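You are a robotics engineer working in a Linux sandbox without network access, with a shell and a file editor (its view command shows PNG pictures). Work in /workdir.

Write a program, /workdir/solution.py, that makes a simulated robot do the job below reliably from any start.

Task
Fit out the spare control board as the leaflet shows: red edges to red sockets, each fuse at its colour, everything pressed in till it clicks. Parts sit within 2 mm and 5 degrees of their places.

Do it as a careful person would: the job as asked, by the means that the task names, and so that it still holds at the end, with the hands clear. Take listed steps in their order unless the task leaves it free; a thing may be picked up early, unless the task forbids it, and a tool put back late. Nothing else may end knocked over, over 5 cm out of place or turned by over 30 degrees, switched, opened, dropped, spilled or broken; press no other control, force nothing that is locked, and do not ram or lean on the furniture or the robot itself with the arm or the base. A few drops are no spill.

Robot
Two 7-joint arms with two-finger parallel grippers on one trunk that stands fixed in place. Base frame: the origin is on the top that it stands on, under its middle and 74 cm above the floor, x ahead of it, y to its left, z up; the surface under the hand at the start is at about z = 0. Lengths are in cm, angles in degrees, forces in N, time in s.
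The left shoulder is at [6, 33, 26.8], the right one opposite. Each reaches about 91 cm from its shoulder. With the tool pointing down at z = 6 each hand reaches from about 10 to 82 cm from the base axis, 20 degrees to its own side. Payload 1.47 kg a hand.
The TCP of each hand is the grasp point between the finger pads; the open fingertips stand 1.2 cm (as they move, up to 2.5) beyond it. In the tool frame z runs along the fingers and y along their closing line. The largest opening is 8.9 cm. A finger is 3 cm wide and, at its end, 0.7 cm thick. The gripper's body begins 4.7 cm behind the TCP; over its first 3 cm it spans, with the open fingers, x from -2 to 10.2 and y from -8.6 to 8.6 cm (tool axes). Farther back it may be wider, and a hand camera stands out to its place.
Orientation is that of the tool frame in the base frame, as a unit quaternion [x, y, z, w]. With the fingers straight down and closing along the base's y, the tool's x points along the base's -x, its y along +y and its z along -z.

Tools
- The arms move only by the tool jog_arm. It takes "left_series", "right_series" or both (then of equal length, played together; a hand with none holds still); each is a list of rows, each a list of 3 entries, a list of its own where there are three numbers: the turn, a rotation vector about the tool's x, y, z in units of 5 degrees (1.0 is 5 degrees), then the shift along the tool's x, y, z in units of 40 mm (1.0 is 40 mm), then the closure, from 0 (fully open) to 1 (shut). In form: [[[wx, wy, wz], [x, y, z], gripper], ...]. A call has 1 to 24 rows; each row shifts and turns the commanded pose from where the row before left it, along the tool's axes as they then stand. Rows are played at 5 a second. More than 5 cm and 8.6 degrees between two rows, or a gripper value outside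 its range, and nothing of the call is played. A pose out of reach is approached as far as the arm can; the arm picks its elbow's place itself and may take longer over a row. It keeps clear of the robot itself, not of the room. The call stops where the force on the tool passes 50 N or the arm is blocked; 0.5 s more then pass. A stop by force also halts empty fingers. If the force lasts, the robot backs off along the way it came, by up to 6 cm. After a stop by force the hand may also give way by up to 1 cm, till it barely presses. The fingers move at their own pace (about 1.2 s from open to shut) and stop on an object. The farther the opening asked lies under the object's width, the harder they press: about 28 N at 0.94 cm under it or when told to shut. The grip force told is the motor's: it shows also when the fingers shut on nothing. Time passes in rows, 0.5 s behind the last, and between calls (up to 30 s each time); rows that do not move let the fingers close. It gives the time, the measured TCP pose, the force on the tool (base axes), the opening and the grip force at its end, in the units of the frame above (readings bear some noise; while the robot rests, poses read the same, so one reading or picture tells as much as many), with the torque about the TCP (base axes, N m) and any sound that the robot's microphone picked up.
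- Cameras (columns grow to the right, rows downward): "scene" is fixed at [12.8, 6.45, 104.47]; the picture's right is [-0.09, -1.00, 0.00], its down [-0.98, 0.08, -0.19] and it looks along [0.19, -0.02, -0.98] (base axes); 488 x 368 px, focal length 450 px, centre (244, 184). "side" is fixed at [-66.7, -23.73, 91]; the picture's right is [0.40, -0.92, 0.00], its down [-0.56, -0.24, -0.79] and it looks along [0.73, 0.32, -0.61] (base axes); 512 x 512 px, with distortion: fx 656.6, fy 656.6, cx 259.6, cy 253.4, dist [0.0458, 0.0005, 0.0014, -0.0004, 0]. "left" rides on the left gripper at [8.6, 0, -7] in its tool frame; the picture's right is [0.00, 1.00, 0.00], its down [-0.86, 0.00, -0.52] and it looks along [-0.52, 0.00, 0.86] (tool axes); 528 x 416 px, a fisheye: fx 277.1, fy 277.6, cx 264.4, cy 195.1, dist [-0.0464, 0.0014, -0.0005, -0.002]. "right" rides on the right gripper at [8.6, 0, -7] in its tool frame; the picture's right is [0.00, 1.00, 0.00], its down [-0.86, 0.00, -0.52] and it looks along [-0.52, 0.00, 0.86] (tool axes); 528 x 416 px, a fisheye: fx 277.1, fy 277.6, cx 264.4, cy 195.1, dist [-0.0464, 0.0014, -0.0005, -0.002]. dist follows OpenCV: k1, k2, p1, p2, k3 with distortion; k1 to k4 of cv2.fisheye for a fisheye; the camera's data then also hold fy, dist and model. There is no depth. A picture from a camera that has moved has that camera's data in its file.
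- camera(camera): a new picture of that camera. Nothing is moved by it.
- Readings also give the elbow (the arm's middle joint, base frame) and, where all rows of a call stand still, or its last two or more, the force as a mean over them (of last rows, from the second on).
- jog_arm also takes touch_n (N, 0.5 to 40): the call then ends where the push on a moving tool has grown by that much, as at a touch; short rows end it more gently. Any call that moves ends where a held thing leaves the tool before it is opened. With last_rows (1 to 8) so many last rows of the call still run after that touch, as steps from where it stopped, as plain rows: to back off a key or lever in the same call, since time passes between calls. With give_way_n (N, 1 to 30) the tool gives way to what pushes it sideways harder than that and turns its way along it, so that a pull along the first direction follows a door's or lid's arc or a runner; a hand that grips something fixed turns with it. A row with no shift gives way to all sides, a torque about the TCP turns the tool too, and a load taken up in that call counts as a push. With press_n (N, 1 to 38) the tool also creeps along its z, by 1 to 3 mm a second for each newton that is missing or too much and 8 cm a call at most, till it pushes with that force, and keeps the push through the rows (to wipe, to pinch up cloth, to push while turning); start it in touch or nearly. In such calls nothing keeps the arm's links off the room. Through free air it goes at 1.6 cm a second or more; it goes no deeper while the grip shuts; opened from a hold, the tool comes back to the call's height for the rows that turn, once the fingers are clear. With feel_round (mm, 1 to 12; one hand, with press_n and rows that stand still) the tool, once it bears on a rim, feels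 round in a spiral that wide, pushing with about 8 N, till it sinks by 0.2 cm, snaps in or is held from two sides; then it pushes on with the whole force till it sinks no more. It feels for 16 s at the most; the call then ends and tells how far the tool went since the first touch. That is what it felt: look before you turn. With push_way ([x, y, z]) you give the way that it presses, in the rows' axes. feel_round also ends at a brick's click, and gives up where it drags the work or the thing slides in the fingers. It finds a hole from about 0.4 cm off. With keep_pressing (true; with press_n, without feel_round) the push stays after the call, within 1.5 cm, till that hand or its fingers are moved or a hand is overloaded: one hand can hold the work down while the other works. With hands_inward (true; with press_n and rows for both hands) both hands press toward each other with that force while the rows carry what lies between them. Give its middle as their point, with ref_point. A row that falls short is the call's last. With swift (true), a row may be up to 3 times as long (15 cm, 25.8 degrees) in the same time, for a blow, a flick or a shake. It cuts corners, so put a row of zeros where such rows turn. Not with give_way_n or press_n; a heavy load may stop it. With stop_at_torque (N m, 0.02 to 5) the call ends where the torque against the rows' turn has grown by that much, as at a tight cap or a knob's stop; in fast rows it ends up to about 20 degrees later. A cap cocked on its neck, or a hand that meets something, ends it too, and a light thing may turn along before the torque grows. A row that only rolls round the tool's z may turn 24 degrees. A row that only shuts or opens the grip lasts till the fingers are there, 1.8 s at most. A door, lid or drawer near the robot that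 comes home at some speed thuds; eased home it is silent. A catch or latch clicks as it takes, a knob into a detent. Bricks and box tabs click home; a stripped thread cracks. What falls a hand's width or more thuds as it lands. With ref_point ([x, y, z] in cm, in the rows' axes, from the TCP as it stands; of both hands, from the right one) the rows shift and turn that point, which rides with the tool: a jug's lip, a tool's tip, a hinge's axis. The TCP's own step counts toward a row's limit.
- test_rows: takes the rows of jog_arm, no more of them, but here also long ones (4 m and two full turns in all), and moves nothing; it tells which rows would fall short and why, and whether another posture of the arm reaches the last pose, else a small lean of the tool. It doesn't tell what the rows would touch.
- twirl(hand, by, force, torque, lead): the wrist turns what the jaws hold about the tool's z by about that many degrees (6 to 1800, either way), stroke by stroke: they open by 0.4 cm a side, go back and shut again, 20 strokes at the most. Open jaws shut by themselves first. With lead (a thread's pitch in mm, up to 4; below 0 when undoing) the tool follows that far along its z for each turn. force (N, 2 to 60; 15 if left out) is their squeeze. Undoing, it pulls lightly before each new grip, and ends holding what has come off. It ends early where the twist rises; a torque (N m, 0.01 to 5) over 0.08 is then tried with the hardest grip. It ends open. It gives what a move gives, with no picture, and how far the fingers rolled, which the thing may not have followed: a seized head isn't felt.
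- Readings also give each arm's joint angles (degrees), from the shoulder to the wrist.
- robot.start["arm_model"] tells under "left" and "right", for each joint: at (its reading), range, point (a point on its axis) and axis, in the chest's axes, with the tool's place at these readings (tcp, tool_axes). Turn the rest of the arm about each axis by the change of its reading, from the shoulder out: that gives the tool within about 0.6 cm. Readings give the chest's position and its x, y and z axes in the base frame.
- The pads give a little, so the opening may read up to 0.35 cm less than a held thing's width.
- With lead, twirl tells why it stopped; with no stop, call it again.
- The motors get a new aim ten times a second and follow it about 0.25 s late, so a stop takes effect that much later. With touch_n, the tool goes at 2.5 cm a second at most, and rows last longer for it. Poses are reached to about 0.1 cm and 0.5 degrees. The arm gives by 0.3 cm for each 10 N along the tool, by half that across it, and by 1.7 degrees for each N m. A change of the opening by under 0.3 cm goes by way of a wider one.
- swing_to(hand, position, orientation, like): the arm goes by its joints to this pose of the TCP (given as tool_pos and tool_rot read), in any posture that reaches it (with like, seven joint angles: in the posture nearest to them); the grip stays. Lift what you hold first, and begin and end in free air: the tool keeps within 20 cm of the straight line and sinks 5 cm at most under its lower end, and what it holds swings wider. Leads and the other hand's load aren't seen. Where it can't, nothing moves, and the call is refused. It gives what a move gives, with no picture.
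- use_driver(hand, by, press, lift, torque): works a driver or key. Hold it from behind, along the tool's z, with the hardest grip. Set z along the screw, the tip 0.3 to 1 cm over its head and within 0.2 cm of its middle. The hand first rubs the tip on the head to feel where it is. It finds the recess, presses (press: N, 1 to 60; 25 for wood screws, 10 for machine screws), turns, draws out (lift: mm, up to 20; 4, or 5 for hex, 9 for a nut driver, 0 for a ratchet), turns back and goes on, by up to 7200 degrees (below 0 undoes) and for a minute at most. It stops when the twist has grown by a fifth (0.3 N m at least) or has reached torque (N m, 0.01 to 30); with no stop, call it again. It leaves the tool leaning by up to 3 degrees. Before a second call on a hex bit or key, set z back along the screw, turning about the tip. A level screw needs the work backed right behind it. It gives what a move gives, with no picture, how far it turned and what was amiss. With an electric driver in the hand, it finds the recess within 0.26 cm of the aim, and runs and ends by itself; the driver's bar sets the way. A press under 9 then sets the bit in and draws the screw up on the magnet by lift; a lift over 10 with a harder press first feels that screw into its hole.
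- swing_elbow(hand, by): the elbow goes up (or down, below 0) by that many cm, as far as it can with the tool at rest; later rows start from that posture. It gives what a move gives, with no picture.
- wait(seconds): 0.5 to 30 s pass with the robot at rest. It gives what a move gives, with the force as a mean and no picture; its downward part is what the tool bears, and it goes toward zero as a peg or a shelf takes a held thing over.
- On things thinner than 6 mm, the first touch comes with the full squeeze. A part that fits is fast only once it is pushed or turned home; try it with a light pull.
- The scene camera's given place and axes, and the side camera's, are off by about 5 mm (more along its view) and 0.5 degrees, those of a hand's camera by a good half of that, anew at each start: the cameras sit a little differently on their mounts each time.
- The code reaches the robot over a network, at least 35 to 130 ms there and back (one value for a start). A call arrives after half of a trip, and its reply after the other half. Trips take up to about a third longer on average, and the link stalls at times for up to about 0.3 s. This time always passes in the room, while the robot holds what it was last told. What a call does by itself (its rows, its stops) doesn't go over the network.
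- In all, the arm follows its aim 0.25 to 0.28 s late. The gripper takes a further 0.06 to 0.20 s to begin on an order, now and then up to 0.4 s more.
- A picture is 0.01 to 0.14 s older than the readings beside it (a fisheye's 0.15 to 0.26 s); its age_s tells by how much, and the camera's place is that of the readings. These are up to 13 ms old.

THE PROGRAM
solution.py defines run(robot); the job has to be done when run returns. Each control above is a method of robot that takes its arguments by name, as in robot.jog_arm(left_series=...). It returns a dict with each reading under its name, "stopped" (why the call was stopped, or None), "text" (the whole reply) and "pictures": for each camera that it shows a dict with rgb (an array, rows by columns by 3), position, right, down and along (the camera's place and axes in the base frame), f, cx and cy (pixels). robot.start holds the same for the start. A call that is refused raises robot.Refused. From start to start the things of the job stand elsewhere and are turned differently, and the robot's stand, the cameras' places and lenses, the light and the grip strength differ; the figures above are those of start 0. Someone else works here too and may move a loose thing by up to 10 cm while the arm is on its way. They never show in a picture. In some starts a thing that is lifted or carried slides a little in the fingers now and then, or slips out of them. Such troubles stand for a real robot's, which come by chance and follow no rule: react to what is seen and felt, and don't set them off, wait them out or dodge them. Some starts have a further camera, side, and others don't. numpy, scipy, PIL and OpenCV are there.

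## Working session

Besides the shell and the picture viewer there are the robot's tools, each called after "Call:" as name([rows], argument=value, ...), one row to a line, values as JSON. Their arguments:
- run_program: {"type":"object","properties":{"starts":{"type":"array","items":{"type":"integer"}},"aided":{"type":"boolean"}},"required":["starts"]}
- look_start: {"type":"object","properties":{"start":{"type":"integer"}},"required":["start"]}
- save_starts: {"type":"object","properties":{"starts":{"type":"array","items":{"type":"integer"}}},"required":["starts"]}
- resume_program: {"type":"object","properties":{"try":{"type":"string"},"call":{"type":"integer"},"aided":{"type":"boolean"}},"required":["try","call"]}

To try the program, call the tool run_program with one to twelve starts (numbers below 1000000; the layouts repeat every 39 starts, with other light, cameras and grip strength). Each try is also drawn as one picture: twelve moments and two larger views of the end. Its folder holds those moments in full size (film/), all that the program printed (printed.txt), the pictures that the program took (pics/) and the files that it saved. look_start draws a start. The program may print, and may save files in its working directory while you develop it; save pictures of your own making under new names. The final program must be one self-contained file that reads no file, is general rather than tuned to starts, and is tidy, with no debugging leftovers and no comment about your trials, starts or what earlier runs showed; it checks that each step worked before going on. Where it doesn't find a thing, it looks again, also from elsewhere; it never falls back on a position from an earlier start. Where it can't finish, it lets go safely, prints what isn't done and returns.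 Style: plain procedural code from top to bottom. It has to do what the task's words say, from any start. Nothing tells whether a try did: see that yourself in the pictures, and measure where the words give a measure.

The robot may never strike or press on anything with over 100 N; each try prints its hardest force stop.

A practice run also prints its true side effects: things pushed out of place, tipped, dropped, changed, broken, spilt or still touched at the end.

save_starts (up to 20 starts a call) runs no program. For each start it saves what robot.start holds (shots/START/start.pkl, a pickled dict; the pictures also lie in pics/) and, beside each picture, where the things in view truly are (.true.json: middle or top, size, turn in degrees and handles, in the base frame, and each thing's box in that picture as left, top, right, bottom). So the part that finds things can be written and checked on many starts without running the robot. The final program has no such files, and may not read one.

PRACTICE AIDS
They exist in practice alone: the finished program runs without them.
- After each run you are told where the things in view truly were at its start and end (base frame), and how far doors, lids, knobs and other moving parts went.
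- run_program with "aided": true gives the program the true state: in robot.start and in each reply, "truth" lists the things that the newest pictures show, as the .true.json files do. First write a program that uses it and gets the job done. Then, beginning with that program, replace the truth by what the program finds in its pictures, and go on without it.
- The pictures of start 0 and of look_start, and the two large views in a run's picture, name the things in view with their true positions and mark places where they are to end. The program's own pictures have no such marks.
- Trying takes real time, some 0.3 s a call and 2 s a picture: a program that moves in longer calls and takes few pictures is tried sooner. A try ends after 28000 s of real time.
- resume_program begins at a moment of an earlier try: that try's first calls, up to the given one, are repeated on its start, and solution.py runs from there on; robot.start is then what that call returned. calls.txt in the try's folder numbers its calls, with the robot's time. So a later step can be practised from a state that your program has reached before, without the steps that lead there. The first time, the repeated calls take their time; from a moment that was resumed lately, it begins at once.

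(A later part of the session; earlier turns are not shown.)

```bash
cd /workdir && cat src/arm.py src/motion.py
```

```text
# ---------------------------------------------------------------- arms: kinematics and clearance

HANDS = ("left", "right")
# Balls (link, x, y, z, radius) that cover the right arm standing straight up, from its shoulder;
# the left arm is its mirror image.
ARM_BALLS = np.array([
    [2, 0, 8, 0, 6.0], [2, 0, 8, 9, 6.0], [2, 0, 0, 11, 5.8], [3, 0, 0, 20, 5.4], [3, 4.5, 0, 28.5, 5.6],
    [4, 5.3, -9, 29.3, 5.2], [4, 0, -8, 36, 5.2], [4, -2.5, 0, 39, 5.0], [4, -2.5, 0, 45, 4.6],
    [5, -2.5, -2, 50, 4.4], [5, -2.5, -6.5, 54, 3.4], [5, -2.5, -7.5, 59, 3.4], [5, -2.5, -7, 63.5, 4.2],
    [6, -2.5, 0, 63.5, 4.8], [6, -6.5, 0, 63.5, 4.8], [6, -10.1, 0, 63, 4.8], [6, -10.1, 0, 69, 4.4]])
# Balls (x, y, z, radius) that cover the gripper's body, knuckles and camera, in the tool frame.
HAND_BALLS = np.array([
    [0, 0, -15, 4.4], [0, 0, -11.5, 4.2], [0, 3.2, -7.7, 3.0], [0, -3.2, -7.7, 3.0], [0, 0, -7.7, 3.0],
    [8.6, 0, -7.5, 1.9], [5.5, 0, -9, 1.6], [-4.0, 0, -9.8, 2.6],
    [0, 6.5, -5.5, 2.2], [0, -6.5, -5.5, 2.2]])
EASY_RANGE = np.array([[-160, 160], [-52, 70], [-85, 85], [40, 168], [-105, 105], [-50, 145], [-170, 170]])
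JOINT_WEIGHTS = np.array([1, 1, 0.8, 0.8, 0.5, 0.5, 0.3])
TRUNK_BALLS = np.array([[0, 0, 3, 6], [4, 0, 9, 3.8], [-1, 0, 9, 5], [-6, 0, 9, 5]]
                       + [[-0.2 * (z - 10), 0, z, 3.0] for z in range(14, 95, 4)], float)


def read_arm_model(hand):
    """Joint axes and tool frame of the arm standing straight up, in the base frame."""
    model = state["readings"]["arm_model"][hand]
    chest = frame(np.array(state["readings"]["chest axes"]).T, state["readings"]["chest position"])
    points, axes, T = [], [], chest
    for point, axis, angle in zip(np.array(model["point"]), np.array(model["axis"]), model["at"]):
        points.append(apply(T, point))
        axes.append(unit(T[:3, :3] @ axis))
        rot = turn(axis, -angle)
        T = T @ frame(rot, point - rot @ point)
    u, _, vt = np.linalg.svd(np.array(model["tool_axes"]).T)
    tool = T @ frame(u @ vt, model["tcp"])
    axes = np.array(axes)
    cross = np.cross(np.eye(3)[None], axes[:, None, :])
    links = np.r_[ARM_BALLS[:, 0], np.full(len(HAND_BALLS), 7)].astype(int) - 1
    mirror = [1, 1 if hand == "right" else -1, 1]
    centres = np.vstack([ARM_BALLS[:, 1:4] * mirror + points[0], apply(tool, HAND_BALLS[:, :3])])
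    column = [np.r_[points[0][:2], z, 6.3] for z in (0, 6, 12, 18, 24, 28)] + [np.r_[points[0][:2] - [6.5, 0], 2.5, 3.6]]
    return {"points": np.array(points), "axes": axes, "cross": cross, "cross2": cross @ cross, "tool": tool,
            "range": np.array(model["range"]), "links": links, "centres": centres,
            "radii": np.r_[ARM_BALLS[:, 4], HAND_BALLS[:, 3]], "column": np.array(column)}


def link_frames(hand, joints):
    """For postures (n, 7): turns (n, 7, 3, 3) and shifts (n, 7, 3) of the links from the straight arm."""
    arm = state["arms"][hand]
    a = np.radians(np.atleast_2d(joints))[..., None, None]
    own = np.eye(3) + np.sin(a) * arm["cross"] + (1 - np.cos(a)) * arm["cross2"]
    shift = arm["points"] - (own @ arm["points"][..., None])[..., 0]
    for i in range(1, 7):
        shift[:, i] = shift[:, i - 1] + (own[:, i - 1] @ shift[:, i, :, None])[..., 0]
        own[:, i] = own[:, i - 1] @ own[:, i]
    return own, shift


def tool_frames(hand, joints):
    rot, shift = link_frames(hand, joints)
    T = np.tile(np.eye(4), (len(rot), 1, 1))
    T[:, :3, :3], T[:, :3, 3] = rot[:, 6], shift[:, 6]
    return T @ state["arms"][hand]["tool"]


def solve_postures(hand, goals, seeds, rounds=30):
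    """Postures near the seeds (n, 7) that put the tool at the goals, and which of them get there."""
    arm = state["arms"][hand]
    q = np.array(seeds, float).reshape(-1, 7)
    goals = np.broadcast_to(goals, (len(q), 4, 4))
    reached = np.zeros(len(q), bool)
    todo = np.arange(len(q))
    for _ in range(rounds):
        rot, shift = link_frames(hand, q[todo])
        tip = rot[:, 6] @ arm["tool"][:3, 3] + shift[:, 6]
        rest = goals[todo, :3, :3] @ (rot[:, 6] @ arm["tool"][:3, :3]).transpose(0, 2, 1)
        error = np.hstack([(goals[todo, :3, 3] - tip) / 30, rotation_vector(rest)])
        size = np.linalg.norm(error, axis=1)
        reached[todo] = size < 0.002
        axes = (rot @ arm["axes"][..., None])[..., 0]
        points = (rot @ arm["points"][..., None])[..., 0] + shift
        J = np.concatenate([np.cross(axes, tip[:, None] - points) / 30, axes], 2)
        error *= np.minimum(1, 0.6 / (size + 1e-9))[:, None]
        step = J @ np.linalg.solve(J.transpose(0, 2, 1) @ J + 0.003 * np.eye(6), error[..., None])
        moved = q[todo] + np.degrees(step[..., 0])
        moved[:, ::2] = (moved[:, ::2] + 180) % 360 - 180
        moved[:, 1::2] = np.clip(moved[:, 1::2], arm["range"][1::2, 0], arm["range"][1::2, 1])
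        q[todo] = moved
        todo = todo[size >= 0.002]
        if not len(todo):
            break
    return q, reached & (joint_margin(hand, q) > 0)


def joint_margin(hand, joints):
    limits = state["arms"][hand]["range"]
    return np.minimum(joints - limits[:, 0], limits[:, 1] - joints).min(-1)


def arm_balls(hand, joints):
    arm = state["arms"][hand]
    rot, shift = link_frames(hand, joints)
    return (rot[:, arm["links"]] @ arm["centres"][..., None])[..., 0] + shift[:, arm["links"]]


def box_distance(points, boxes):
    """Least signed distance of points (..., 3) from boxes given as (frame, half sizes)."""
    least = np.full(points.shape[:-1], 99.0)
    for T, half in boxes:
        out = np.abs((points - T[:3, 3]) @ T[:3, :3]) - half
        least = np.minimum(least, np.linalg.norm(np.maximum(out, 0), axis=-1) + np.minimum(out.max(-1), 0))
    return least


def ball_gap(centres, radii, others):
    """Least gap between balls (n, k, 3) and fixed balls (m, 4)."""
    squared = (centres ** 2).sum(-1)[..., None] - 2 * centres @ others[:, :3].T + (others[:, :3] ** 2).sum(-1)
    return (np.sqrt(np.maximum(squared, 0)) - others[:, 3] - radii[:, None]).min((1, 2))


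def other_hand(hand):
    return HANDS[1 - HANDS.index(hand)]


def joints_of(hand):
    return np.array(state["readings"][hand + "_joint angles"])


def clearances(hand, joints, extra=(), other=None):
    """Least gaps (cm) of the arm in these postures: from the bench and low things, from tall things, from the robot.

    extra holds further balls in the tool frame; other is the other arm's posture, if it counts.
    """
    arm = state["arms"][hand]
    joints = np.atleast_2d(joints)
    centres, radii, links = arm_balls(hand, joints), arm["radii"], arm["links"]
    if len(extra):
        extra = np.array(extra, float)
        tools = tool_frames(hand, joints)
        more = (tools[:, None, :3, :3] @ extra[:, :3, None])[..., 0] + tools[:, None, :3, 3]
        centres, radii = np.concatenate([centres, more], 1), np.r_[radii, extra[:, 3]]
        links = np.r_[links, np.full(len(extra), 6)]
    below = centres[..., 2].copy()
    near = below - radii < 9
    below[near] = np.minimum(below[near], box_distance(centres[near], state["low boxes"]))
    own = [ball_gap(centres, radii, np.vstack([TRUNK_BALLS, state["arms"][other_hand(hand)]["column"]])) - 0.7,
           ball_gap(centres[:, links >= 4], radii[links >= 4], arm["column"]) - 1.2]
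    for upper, lower in ((links == 1, links >= 4), (links == 2, links >= 5), ((links == 3) | (links == 4), links == 6)):
        between = np.linalg.norm(centres[:, upper, None] - centres[:, None, lower], axis=-1)
        own.append((between - radii[upper, None] - radii[lower]).min((1, 2)) - 1.5)
    if other is not None:
        name = other_hand(hand)
        balls = np.c_[arm_balls(name, other)[0], state["arms"][name]["radii"]]
        own.append(ball_gap(centres, radii, np.vstack([balls, np.r_[tool_frames(name, other)[0, :3, 3], 6.0]])) - 3)
    return np.c_[(below - radii).min(1), (box_distance(centres, state["walls"]) - radii).min(1) - 2, np.min(own, 0)]


def travel_balls(hand):
    """Balls round the fingers and what they hold, for moves through free air."""
    half = state["readings"][hand + "_finger_gap"] / 2 + 0.4
    balls = [[0, half, 0.8, 2.2], [0, -half, 0.8, 2.2]]
    part = state["held"][hand]
    if part is not None:
        lo, hi = MODELS[part["kind"]]["bounds"]
        radius = np.linalg.norm((hi - lo)[1:]) / 2 + 0.3
        for x in np.linspace(lo[0], hi[0], 5)[[1, 3]]:
            balls.append(np.r_[apply(part["in_hand"], np.r_[x, (lo + hi)[1:] / 2]), radius])
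    return np.array(balls)


def posture_cost(hand, joints, gaps):
    """Low for postures with room to spare, far from the joints' limits, with the elbow up and nothing twisted."""
    limits = state["arms"][hand]["range"]
    margins = np.minimum(joints - limits[:, 0], limits[:, 1] - joints)
    rot, shift = link_frames(hand, joints)
    elbow = (rot[:, 3] @ state["arms"][hand]["points"][3] + shift[:, 3])[:, 2]
    twisted = np.maximum(0, np.maximum(EASY_RANGE[:, 0] - joints, joints - EASY_RANGE[:, 1])).sum(1)
    return ((np.maximum(0, 1 - margins / 25) ** 2).sum(1) * 4 + np.maximum(0, 1 - gaps.min(1) / 4) ** 2 * 4
            + np.maximum(0, 1 - np.abs(joints[:, 5]) / 25) ** 2 + twisted / 12
            + (56 - elbow) / 15 + (joints[:, 4] / 110) ** 2 + (joints[:, 2] / 110) ** 2)


def find_postures(hand, goals, extra=(), other=None, least_gap=0.6, seeds=24):
    """For each goal, the clear postures that reach it and their costs, best first."""
    arm = state["arms"][hand]
    goals = np.array(goals).reshape(-1, 4, 4)
    q = state["random"].normal([0, 10, 0, 110, 0, 50, 0], [35, 30, 40, 30, 55, 45, 130], (len(goals), seeds, 7))
    toward = goals[:, :3, 3] - 20 * goals[:, :3, 2] - arm["points"][0]
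    q[..., 0] += (np.degrees(np.arctan2(toward[:, 1], toward[:, 0])) * arm["axes"][0, 2])[:, None]
    q[:, 0] = joints_of(hand)
    q = np.clip(q.reshape(-1, 7), arm["range"][:, 0], arm["range"][:, 1])
    q, good = solve_postures(hand, np.repeat(goals, seeds, 0), q)
    good &= joint_margin(hand, q) > 5
    cost = np.full(len(q), np.inf)
    if good.any():
        gaps = clearances(hand, q[good], extra, other)
        cost[good] = np.where(gaps.min(1) >= least_gap, posture_cost(hand, q[good], gaps), np.inf)
    found = []
    for postures, costs in zip(q.reshape(-1, seeds, 7), cost.reshape(-1, seeds)):
        order = np.argsort(costs)[:np.isfinite(costs).sum()]
        found.append((postures[order], costs[order]))
    return found


def way_is_clear(hand, start, goal, ends):
    """Whether a straight joint move keeps off everything; near the ends of its path it may be as close as they are."""
    postures, end_gaps = ends
    q = np.linspace(start, goal, 3 + int(np.abs((goal - start) * JOINT_WEIGHTS).max() / 2))
    from_ends = np.linalg.norm((q[:, None] - postures) * JOINT_WEIGHTS, axis=-1)[..., None]
    needed = np.minimum([2.5, 2.5, 1.5], (end_gaps - 0.4 + from_ends / 15).min(1))
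    return bool((clearances(hand, q, travel_balls(hand), joints_of(other_hand(hand))) >= needed).all())


def grow_trees(hand, ends):
    """A chain of postures from one end to the other, found by growing a random tree from each; or None."""
    postures, random = ends[0], state["random"]
    trees = [[(q, None)] for q in postures]
    for tree, tool in zip(trees, tool_frames(hand, postures)):
        for rise in (5, 12, 22):
            q, good = solve_postures(hand, shifted(tool, rise * UP), tree[-1][0])
            if good[0] and way_is_clear(hand, tree[-1][0], q[0], ends):
                tree.append((q[0], len(tree) - 1))
    lowest, highest = np.minimum(EASY_RANGE[:, 0], postures.min(0)), np.maximum(EASY_RANGE[:, 1], postures.max(0))
    for attempt in range(700):
        tree, target = trees[attempt % 2], trees[1 - attempt % 2]
        if attempt >= 1:
            aim = postures[0] + (postures[1] - postures[0]) * random.uniform() + random.normal(0, 15 + attempt / 12, 7)
            aim = np.clip(aim, lowest, highest)
            near = int(np.argmin([np.linalg.norm((q - aim) * JOINT_WEIGHTS) for q, _ in tree]))
            step = aim - tree[near][0]
            aim = tree[near][0] + step * min(1, 50 / np.linalg.norm(step * JOINT_WEIGHTS))
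            if not way_is_clear(hand, tree[near][0], aim, ends):
                continue
            tree.append((aim, near))
        near = int(np.argmin([np.linalg.norm((q - tree[-1][0]) * JOINT_WEIGHTS) for q, _ in target]))
        if way_is_clear(hand, tree[-1][0], target[near][0], ends):
            halves = [[], []]
            for half, nodes, index in zip(halves, (tree, target), (len(tree) - 1, near)):
                while index is not None:
                    posture, index = nodes[index]
                    half.append(posture)
            return halves[attempt % 2][::-1] + halves[1 - attempt % 2]
    return None


def plan_path(hand, start, goal):
    """Postures to pass, ending with the goal, such that straight joint moves between them are clear; or None."""
    ends = np.array([start, goal]), clearances(hand, [start, goal], travel_balls(hand), joints_of(other_hand(hand)))
    if ends[1][1].min() < -0.5:
        return None
    chain = [start, goal] if way_is_clear(hand, start, goal, ends) else grow_trees(hand, ends)
    for share in (0.6, 0.5, 0.3, 0.2, 0) if chain else ():
        i = 1
        while i < len(chain) - 1:
            before, here, after = chain[i - 1:i + 2]
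            if way_is_clear(hand, before, after, ends):
                del chain[i]
                continue
            chord = (after - before) * JOINT_WEIGHTS
            along = np.clip((here - before) * JOINT_WEIGHTS @ chord / (chord @ chord), 0, 1)
            tighter = here + share * (before + along * (after - before) - here)
            if way_is_clear(hand, before, tighter, ends) and way_is_clear(hand, tighter, after, ends):
                chain[i] = tighter
            i += 1
    return chain and chain[1:]
# ---------------------------------------------------------------- moving the hands

FULL_GAP = 8.9


def call(name, **arguments):
    reply = getattr(state["robot"], name)(**arguments)
    state["readings"].update(reply)
    state["tool"] = {hand: tool_pose(hand) for hand in HANDS}
    state["clicks"] += "snap" in str(reply.get("heard"))
    trace(name, arguments, reply)
    return reply


def tool_pose(hand):
    readings = state["readings"]
    return frame(Rotation.from_quat(readings[hand + "_tool_rot"]).as_matrix(), readings[hand + "_tool_pos"])


def rows_between(start, goal, closure, step):
    spin = rotation_vector(start[:3, :3].T @ goal[:3, :3])
    shift = goal[:3, 3] - start[:3, 3]
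    count = max(1, int(np.ceil(max(np.linalg.norm(shift) / step, np.degrees(np.linalg.norm(spin)) / 6))))
    rows = []
    for i in range(count):
        rot = start[:3, :3] @ cv2.Rodrigues(spin * i / count)[0]
        rows.append([(np.degrees(spin) / count / 5).tolist(), (rot.T @ shift / count / 4).tolist(), closure])
    return rows


def jog(hand, *goals, step=1.0, rest=0, **options):
    """Leads the tool straight through the goals, then stands still for some rows; gives the last reply."""
    rows, start, closure = [], state["tool"][hand], state["closure"][hand]
    for goal in goals:
        rows += rows_between(start, goal, closure, step)
        start = goal
    rows += [[[0, 0, 0], [0, 0, 0], closure]] * rest
    for i in range(0, len(rows), 24):
        reply = call("jog_arm", **{hand + "_series": rows[i:i + 24]}, **options)
        if reply["stopped"]:
            break
    return reply


def arrived(hand, goal):
    distance, angle = apart(state["tool"][hand], goal)
    return distance < 0.8 and angle < 3


def set_gap(hand, gap):
    state["closure"][hand] = float(np.clip(1 - gap / FULL_GAP, 0, 1))
    return jog(hand, rest=1)[hand + "_finger_gap"]


def swing(hand, posture, goal=None):
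    """One joint move to the posture, in halves where the tool would stray far from the straight line.

    Gives "there", "refused", "stopped", or "astray" if the arm took another posture.
    """
    start = joints_of(hand)
    tips = tool_frames(hand, np.linspace(start, posture, 9))[:, :3, 3]
    stray = np.linalg.norm(tips - np.linspace(tips[0], tips[-1], 9), axis=1).max()
    if stray > 12 or tips[:, 2].min() < min(tips[0, 2], tips[-1, 2]) - 3:
        outcome = swing(hand, (start + posture) / 2)
        return swing(hand, posture, goal) if outcome == "there" else outcome
    goal = tool_frames(hand, posture)[0] if goal is None else goal
    try:
        reply = call("swing_to", hand=hand, position=goal[:3, 3].tolist(), like=posture.tolist(),
                     orientation=Rotation.from_matrix(goal[:3, :3]).as_quat().tolist())
    except state["robot"].Refused as refusal:
        trace("refused", posture, refusal)
        return "refused"
    if reply["stopped"] or not arrived(hand, goal):
        return "stopped"
    meant, taken = arm_balls(hand, [posture, joints_of(hand)])
    return "there" if np.linalg.norm(meant - taken, axis=1).max() < 5 else "astray"


def travel(hand, goal, postures):
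    """Brings the tool through free air to the goal, in the first of these postures that it can get to."""
    for posture in postures[:4]:
        outcome = "refused"
        for passing in plan_path(hand, joints_of(hand), posture) or []:
            outcome = swing(hand, passing, goal if passing is posture else None)
            if outcome != "there":
                break
        if outcome == "stopped":
            jog(hand, shifted(state["tool"][hand], 3 * UP), touch_n=10)
            return False
        if outcome != "refused" and arrived(hand, goal):
            return True
    return False


def choose_parking(hand):
    """A folded posture, turned as far from the work as the room allows."""
    arm, best, least = state["arms"][hand], None, np.inf
    toward = state["board"][:3, 3] - arm["points"][0]
    facing = np.degrees(np.arctan2(toward[1], toward[0])) * arm["axes"][0, 2]
    work = [(state["board"] @ frame(None, [0, -2, 0]), np.array([36, 18, 60]))]
    for shoulder, elbow in ((-15, 125), (-25, 145), (-35, 130), (-42, 152)):
        for way in (-1, 1):
            for roll in (-90, 0, 90, 160):
                q = np.tile([0.0, shoulder, 0, elbow, 0, 180 - shoulder - elbow, roll], (36, 1))
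                q[:, 0] = np.clip(facing + way * 5 * np.arange(36), *EASY_RANGE[0])
                gaps = clearances(hand, q, [[0, 0, 0, 4.0]])[:, 1:].min(1)
                balls = arm_balls(hand, q)
                room = np.minimum(box_distance(balls, work)[:, arm["links"] >= 4].mean(1), 20)
                room += np.minimum(np.linalg.norm((balls - state["board"][:3, 3])[..., :2], axis=-1).min(1), 30)
                costs = (np.arange(36) / 4 - room + 4 * np.maximum(4 - gaps, 0)
                         + 4 * np.maximum(2.5 - np.minimum.accumulate(gaps), 0))
                if costs.min() < least:
                    best, least = q[costs.argmin()], costs.min()
    return best


def park(hand):
    posture = state["parking"][hand]
    pose = tool_frames(hand, posture)[0]
    return arrived(hand, pose) or travel(hand, pose, [posture] * 3)


def take_up(hand):
    """Makes this the working hand."""
    state["active"] = hand
    park(other_hand(hand))
```

```bash
cd /workdir && cat src/vision.py src/views.py
```

```text
# ---------------------------------------------------------------- fitting box models to pictures

FAR = np.float32(1e4)
FACE_NORMALS = np.repeat(np.eye(3), 2, 0) * np.tile([-1, 1], 3)[:, None]


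def bounding_corners(model):
    lo, hi = model["bounds"]
    return lo + SIGNS * (hi - lo)


def middle_of(model):
    return sum(model["bounds"]) / 2


def blur(image, sigma):
    return cv2.GaussianBlur(image, (0, 0), sigma, borderType=cv2.BORDER_REPLICATE).reshape(image.shape)


def sample_rays(view, density):
    """Rays (3, rows, columns) through the whole picture; staggered, so that straight edges fall evenly."""
    cache = state.setdefault("rays", {})
    key = (view["name"], density)
    if key not in cache:
        v, u = np.indices((int(view["rgb"].shape[0] * density), int(view["rgb"].shape[1] * density)))
        pixels = np.dstack([u + (v * 0.618) % 1, v + (u * 0.618) % 1]) / density - 0.5
        cache[key] = np.ascontiguousarray(rays(view["lens"], pixels).transpose(2, 0, 1), np.float32)
    return cache[key]


def window_round(view, points, pad):
    """The pixel box (left, top, right, bottom) that holds these points, or None if they are out of view."""
    local = apply(inverse(view["camera"]), points)
    pixels = project(view["lens"], np.vstack([local, (local + local[::-1][np.argsort(local[:, 0])]) / 2]))
    size = np.array(view["rgb"].shape[1::-1])
    lo = np.clip(np.floor((pixels.min(0) - pad) / 4) * 4, 0, size).astype(int)
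    hi = np.clip(np.ceil((pixels.max(0) + pad) / 4) * 4, 0, size).astype(int)
    return (*lo, *hi) if (hi - lo).min() >= 12 and local[:, 2].max() > 1 else None


def cast(model, T, view, window, density):
    """Depth and box number for each ray of the window; also the rays and their origin in the model's frame."""
    left, top, right, bottom = (int(edge * density) for edge in window)
    camera = inverse(T) @ view["camera"]
    along = np.tensordot(camera[:3, :3].astype(np.float32), sample_rays(view, density)[:, top:bottom, left:right], 1)
    reciprocal = 1 / (along + np.float32(1e-12))
    local = apply(inverse(camera), model["corners"])
    pixels = (project(view["lens"], local) + 0.5) * density - [left, top]
    span = (pixels.max(1) - pixels.min(1)).max(1, keepdims=True)
    pad = 1.5 + span * span / (1000 * density)
    size = [right - left, bottom - top]
    first = np.clip(pixels.min(1) - pad, 0, size).astype(int)
    last = np.clip(pixels.max(1) + pad + 1, 0, size).astype(int)
    lo = (model["lo"] - camera[:3, 3]).astype(np.float32)[..., None, None]
    hi = (model["hi"] - camera[:3, 3]).astype(np.float32)[..., None, None]
    depth = np.full(size[::-1], FAR)
    number = np.full(size[::-1], -1, np.int32)
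    for i in np.flatnonzero((last > first).all(1) & (local[..., 2].max(1) > 0.5)):
        area = np.s_[first[i, 1]:last[i, 1], first[i, 0]:last[i, 0]]
        a, b = lo[i] * reciprocal[(slice(None),) + area], hi[i] * reciprocal[(slice(None),) + area]
        enter = np.minimum(a, b).max(0)
        hit = (enter < np.maximum(a, b).min(0)) & (enter < depth[area]) & (enter > 0)
        np.copyto(depth[area], enter, where=hit)
        number[area][hit] = i
    return depth, number, along, camera[:3, 3].astype(np.float32)


def make_patch(view, model, T, pad, screens=()):
    """The piece of a view round a model, with the (model, pose) pairs that may hide some of it."""
    window = window_round(view, apply(T, bounding_corners(model)), pad)
    if window is None:
        return None
    return {"view": view, "window": window, "screens": list(screens) + view["fingers"], "layers": {}}


def patch_layer(patch, scale, density):
    """The patch's pixels at a scale, their weights, and the depth of what may hide the model."""
    if (scale, density) not in patch["layers"]:
        view, (left, top, right, bottom) = patch["view"], patch["window"]
        size = (int((right - left) * scale), int((bottom - top) * scale))
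        image = cv2.resize(view["rgb"][top:bottom, left:right], size, interpolation=cv2.INTER_AREA)
        usable = cv2.resize(view["usable"][top:bottom, left:right], size, interpolation=cv2.INTER_AREA)
        depth = np.full((size[1] * density, size[0] * density), FAR)
        for model, T in patch["screens"]:
            depth = np.minimum(depth, cast(model, T, view, patch["window"], scale * density)[0])
        patch["layers"][scale, density] = image, usable, depth
    return patch["layers"][scale, density]


def colour_priors(model, T, groups, up):
    """Expected colour of each (material, face) group, and how firmly it is held: shade and gloss are loose."""
    albedo = model["colours"][groups // 6]
    facing = FACE_NORMALS[groups % 6] @ T[:3, :3].T @ up
    expected = albedo * (0.74 + 0.26 * facing)[:, None]
    gloss = np.where(facing > 0.6, 0.5, 0.07) + 0.6 * (np.ptp(albedo, axis=1) < 0.1 * albedo.max(1)) * albedo[:, 0]
    spread = (0.4 ** 2 * albedo[:, :, None] * albedo[:, None, :] + (gloss ** 2)[:, None, None]
              + 0.06 ** 2 * np.eye(3))
    return expected, 0.06 ** 2 * np.linalg.inv(spread)


def compare(model, T, patch, level, slopes=True):
    """Draws the model into the patch in the best fitting colours and tells how well that matches.

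    Gives the cost with and without the model, and the normal equations for a nudge about the model's origin.
    """
    scale, density, sigma, sharpen = level
    view = patch["view"]
    image, usable, screen = patch_layer(patch, scale, density)
    height, width = usable.shape
    depth, number, along, origin = cast(model, T, view, patch["window"], scale * density)
    hit = (number >= 0) & (depth < screen + 0.1)
    if hit.sum() < 6:
        return None
    shrink = lambda a: cv2.resize(a.astype(np.float32), (width, height), interpolation=cv2.INTER_AREA)
    hidden = cv2.dilate(shrink((number >= 0) & ~hit), np.ones((3, 3), np.uint8))
    mask = (usable * (hidden < 0.1))[..., None]
    boxes, direction = number[hit], along[:, hit].T
    entry = (np.where(direction > 0, model["lo"][boxes], model["hi"][boxes]) - origin) / (direction + 1e-12)
    axis = entry.argmax(1)
    faces = 2 * axis + (direction[np.arange(len(axis)), axis] < 0)
    groups, members = np.unique(model["material"][boxes] * 6 + faces, return_inverse=True)
    count = len(groups)
    label = np.full(hit.shape, count)
    label[hit] = members
    rows, columns = np.nonzero(hit)
    cover = np.bincount(((rows // density) * width + columns // density) * count + members,
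                        minlength=height * width * count).reshape(height, width, count)
    cover = cover.astype(np.float32) / density ** 2
    if "ground" in patch and not sharpen:
        behind = shrink(patch["ground"])
    else:
        outside = (cv2.dilate(shrink(number >= 0), np.ones((3, 3), np.uint8)) < 0.05) * usable + 1e-5
        outside = np.dstack([image * outside[..., None], outside]).astype(np.float32)
        behind = blur(outside, 2.0) + 0.02 * cv2.blur(outside, (21, 21))
        behind = behind[..., :3] / behind[..., 3:]

    def filtered(layers, own):
        layers = blur(blur(layers, own) * mask if own else layers * mask, sigma)
        return (layers - sharpen * blur(layers, 2.0)).reshape(height * width, -1)

    lens_blur = 0.62 * scale
    empty = 1 - blur(cover.sum(2), lens_blur)[..., None]
    target, basis = filtered(image - empty * behind, 0), filtered(cover, lens_blur)
    expected, firmness = colour_priors(model, T, groups, view["up"])
    firmness = firmness * (0.5 * (basis ** 2).sum(0) + 0.02)[:, None, None]
    prior = np.zeros((count, 3, count, 3))
    prior[np.arange(count), :, np.arange(count), :] = firmness
    prior = prior.reshape(3 * count, 3 * count)
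    tolerance = 0.22 * (1 - 0.65 * sharpen)
    weight = np.ones((height * width, 1), np.float32)
    for _ in range(2):
        system = np.kron(basis.T @ (basis * weight), np.eye(3)) + prior
        colours = np.linalg.solve(system, (basis.T @ (target * weight)).ravel() + prior @ expected.ravel())
        residual = target - basis @ colours.reshape(-1, 3).astype(np.float32)
        squared = (residual ** 2).sum(1, keepdims=True) / tolerance ** 2
        weight = 1 / np.sqrt(1 + squared)
    off = colours - expected.ravel()
    plain = 2 * np.sqrt(1 + (filtered(image - behind, 0) ** 2).sum(1) / tolerance ** 2) - 2
    misfit, odd_colours = 2 * np.sqrt(1 + squared[:, 0]) - 2, off @ prior @ off / tolerance ** 2
    own = empty.ravel() < 0.97
    materials = (cover * mask).reshape(-1, count) @ np.eye(len(model["names"]), dtype=np.float32)[groups // 6]
    result = {"cost": float(misfit.sum() + odd_colours), "plain": float(plain.sum()), "contrast": float(plain[own].sum()),
              "gain": float((plain - misfit)[own].sum() - odd_colours), "area": float(materials.sum()),
              "tints": materials.T ** 2 @ np.c_[tint_of(image).reshape(-1, 2), np.ones(len(own))] / scale ** 2,
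              "colours": colours.reshape(-1, 3), "groups": groups, "residual": residual, "cover": cover,
              "behind": behind, "weight": weight, "mask": mask}
    if not slopes:
        return result

    palette = np.vstack([colours.reshape(-1, 3), np.zeros(3)]).astype(np.float32)
    to_camera = inverse(view["camera"]) @ T
    change = np.zeros((height * width, 18), np.float32)
    for axis, (down, right) in enumerate(((0, 1), (1, 0))):
        rows, columns = np.nonzero(label[down:, right:] != label[:label.shape[0] - down, :label.shape[1] - right])
        pair = (rows, columns), (rows + down, columns + right)
        shades = [palette[label[at]] + (label[at] == count)[:, None] * behind[at[0] // density, at[1] // density]
                  for at in pair]
        second = depth[pair[1]] < depth[pair[0]]
        at = rows + down * second, columns + right * second
        point = origin + along[:, at[0], at[1]].T * depth[at][:, None]
        local = apply(to_camera, point)
        moved = project(view["lens"], local[:, None] + 0.01 * np.vstack([np.zeros(3), view["camera"][:3, :3]]))
        flow = (moved[:, 1:, axis] - moved[:, :1, axis]) * (100 * scale)
        flow = np.hstack([flow, np.cross(point @ T[:3, :3].T, flow)])
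        values = ((shades[0] - shades[1])[:, :, None] * flow[:, None, :] / (2 * density)).reshape(-1, 18)
        for at in pair:
            np.add.at(change, (at[0] // density) * width + at[1] // density, values.astype(np.float32))
    J = filtered(change.reshape(height, width, 18), lens_blur).reshape(-1, 3, 6)
    weighted = (J * weight[:, :, None]).reshape(-1, 6)
    coupling = (basis.T @ weighted.reshape(-1, 18)).reshape(3 * count, 6)
    result["H"] = (weighted.T @ J.reshape(-1, 6) - coupling.T @ np.linalg.solve(system, coupling)) / tolerance ** 2
    result["J"] = J
    result["g"] = weighted.T @ residual.ravel() / tolerance ** 2
    return result


# Levels of detail: picture scale, rays per pixel and side, extra blur, and how much of the smooth part is dropped.
COARSE, ROUGH, MEDIUM, FINE = (0.25, 2, 1.6, 0.0), (0.5, 1, 1.3, 0.0), (0.5, 2, 0.7, 0.6), (1, 2, 0.6, 0.95)


def firmness_of(shift, degrees):
    """Information matrix for these standard deviations (one number or one per axis)."""
    return np.diag(1 / np.r_[np.broadcast_to(shift, 3), np.radians(np.broadcast_to(degrees, 3))] ** 2)


def refine(model, T, patches, levels, anchor=None):
    """Gauss-Newton on the pose. anchor is (pose, information): what is known beforehand.

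    Gives the pose, the last comparison of each patch, and the information about the pose.
    """
    known, information = anchor or (T, np.zeros((6, 6)))
    results, H = [], np.zeros((6, 6))
    for level, rounds in levels:
        best, least, step = T, np.inf, np.zeros(6)
        for _ in range(rounds):
            trial = [r for r in (compare(model, T, patch, level) for patch in patches) if r]
            if not trial:
                return best, results, H
            off = difference(known, T)
            cost = sum(r["cost"] for r in trial) + off @ information @ off
            if cost > 1.02 * least:
                step = 0.35 * step
            else:
                best, least, results, H = T, cost, trial, sum(r["H"] for r in trial)
                to_middle = np.eye(6)
                to_middle[:3, 3:] = np.cross(T[:3, :3] @ middle_of(model), np.eye(3))
                damping = to_middle.T @ firmness_of(0.8, 25) @ to_middle
                step = 1.3 * np.linalg.solve(H + information + damping, sum(r["g"] for r in trial) + information @ off)
            T = nudged(best, step)
            if step @ H @ step < 0.0003 * sum(r["plain"] for r in results):
                break
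    return T, results, H
TABLE_COLOUR = np.array([0.75, 0.6, 0.38])


def finger_tip(gap):
    """How far the fingertips stand beyond the TCP at this opening."""
    return np.sqrt(5.47 ** 2 - (gap / 2 - 0.9) ** 2) - 2.96


def finger_boxes(gap):
    tip, boxes = finger_tip(gap), []
    for side in (-1, 1):
        inner = side * gap / 2
        boxes += [("black", -1.6, 1.6, inner, inner + side * 0.62, tip - 4.0, tip),
                  ("black", -0.8, 0.8, inner, inner + side * 1.3, tip - 5.0, tip - 0.7),
                  ("black", -1.7, 1.7, inner, inner + side * 2.6, tip - 8.0, tip - 4.0)]
    return boxes


def light_of(rgb, usable):
    """Colour and strength of the light, judged by the bench top."""
    pixels = rgb[::4, ::4][usable[::4, ::4] > 0]
    red, green, blue = (pixels + 0.01).T
    wood = (red > 0.25) & (green / red > 0.62) & (green / red < 0.95) & (blue / green > 0.42) & (blue / green < 0.76)
    if wood.sum() < 50:
        return np.ones(3)
    bright = pixels[wood][red[wood] >= np.median(red[wood])]
    return np.median(bright, 0) / TABLE_COLOUR


def robot_balls(camera):
    """Balls that cover the robot, without the wrist and hand that carry this camera."""
    balls = [TRUNK_BALLS]
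    for hand in HANDS:
        arm = state["arms"][hand]
        moving = np.c_[arm_balls(hand, joints_of(hand))[0], arm["radii"]]
        balls += [arm["column"], moving[arm["links"] < (5 if hand == camera else 7)]]
    return np.vstack(balls)


def make_view(name, picture):
    rgb = picture["rgb"].astype(np.float32) / 255
    view = {"name": name, "lens": lens_of(picture), "rgb": rgb, "nominal": camera_frame(picture), "up": UP,
            "fingers": [], "usable": np.ones(rgb.shape[:2], np.float32)}
    view["camera"] = view["nominal"] @ state["mount"].get(name, np.eye(4))
    if name in HANDS:
        view["tool"] = view["nominal"] @ inverse(state["camera_in_tool"][name])
        view["gap"] = state["readings"][name + "_finger_gap"]
        view["fingers"] = [(make_model(finger_boxes(view["gap"])), view["tool"])]
        along = sample_rays(view, 1)
        view["usable"] = ((along[2] > 0.52) & (along[1] < 0.62 * along[2])).astype(np.float32)
    view["rgb"] = (rgb / light_of(rgb, view["usable"])).astype(np.float32)
    view["tint"] = tint_of(blur(view["rgb"], 0.7))
    view["robot"] = robot_balls(name)
    return view


def look(hand, settle=0.7):
    time.sleep(settle)
    picture = state["robot"].camera(camera=hand)["pictures"][hand]
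    view = make_view(hand, picture)
    state["tool"][hand] = view["tool"]
    trace("picture", picture, view)
    return view


def fit(model, T, views, levels, anchor=None, screens=(), pad=10):
    patches = [patch for patch in (make_patch(view, model, T, pad, screens) for view in views) if patch]
    return refine(model, T, patches, levels, anchor)


def calibrate():
    """Solves for the board's pose and the cameras' mounts from all sightings of the board."""
    for _ in range(3):
        H, g = np.zeros((18, 18)), np.zeros(18)
        H[:6, :6] = firmness_of([5, 5, 0.04], [0.1, 0.1, 10])
        flat = frame(turn("z", heading(state["board"])), state["board"][:3, 3] * [1, 1, 0])
        g[:6] = H[:6, :6] @ difference(flat, state["board"])
        for i, hand in enumerate(HANDS):
            own = np.s_[6 + 6 * i:12 + 6 * i]
            H[own, own] = firmness_of(0.25, 0.4)
            g[own] = H[own, own] @ difference(np.eye(4), state["mount"][hand])
            for nominal, seen, information in state["sightings"][hand]:
                camera = nominal @ state["mount"][hand]
                lever = np.cross(np.eye(3), state["board"][:3, 3] - camera[:3, 3])
                J = np.zeros((6, 18))
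                J[:, :6] = np.eye(6)
                J[:, own] = -np.block([[np.eye(3), -lever], [np.zeros((3, 3)), np.eye(3)]]) @ np.kron(np.eye(2), camera[:3, :3])
                H += J.T @ information @ J
                g += J.T @ information @ difference(camera @ seen, state["board"])
        step = np.linalg.solve(H, g)
        state["board"] = nudged(state["board"], step[:6])
        for i, hand in enumerate(HANDS):
            state["mount"][hand] = state["mount"][hand] @ nudged(np.eye(4), step[6 + 6 * i:12 + 6 * i])


def sight_board(view, levels, screens=()):
    T, results, H = fit(MODELS["board"], state["board"], [view], levels, (state["board"], firmness_of(0.3, 0.5)), screens)
    ray = T[:3, 3] - view["camera"][:3, 3]
    distance = np.linalg.norm(ray)
    spread = (np.linalg.inv(H * 0.02 + firmness_of(5, 20))
              + np.linalg.inv(firmness_of(0.002 * distance, np.array([0.025, 0.025, 0.008]) * distance)))
    spread[:3, :3] += np.outer(ray, ray) * (0.0004 * distance) ** 2
    state["sightings"][view["name"]].append((view["nominal"], inverse(view["camera"]) @ T, np.linalg.inv(spread)))
    return T
```

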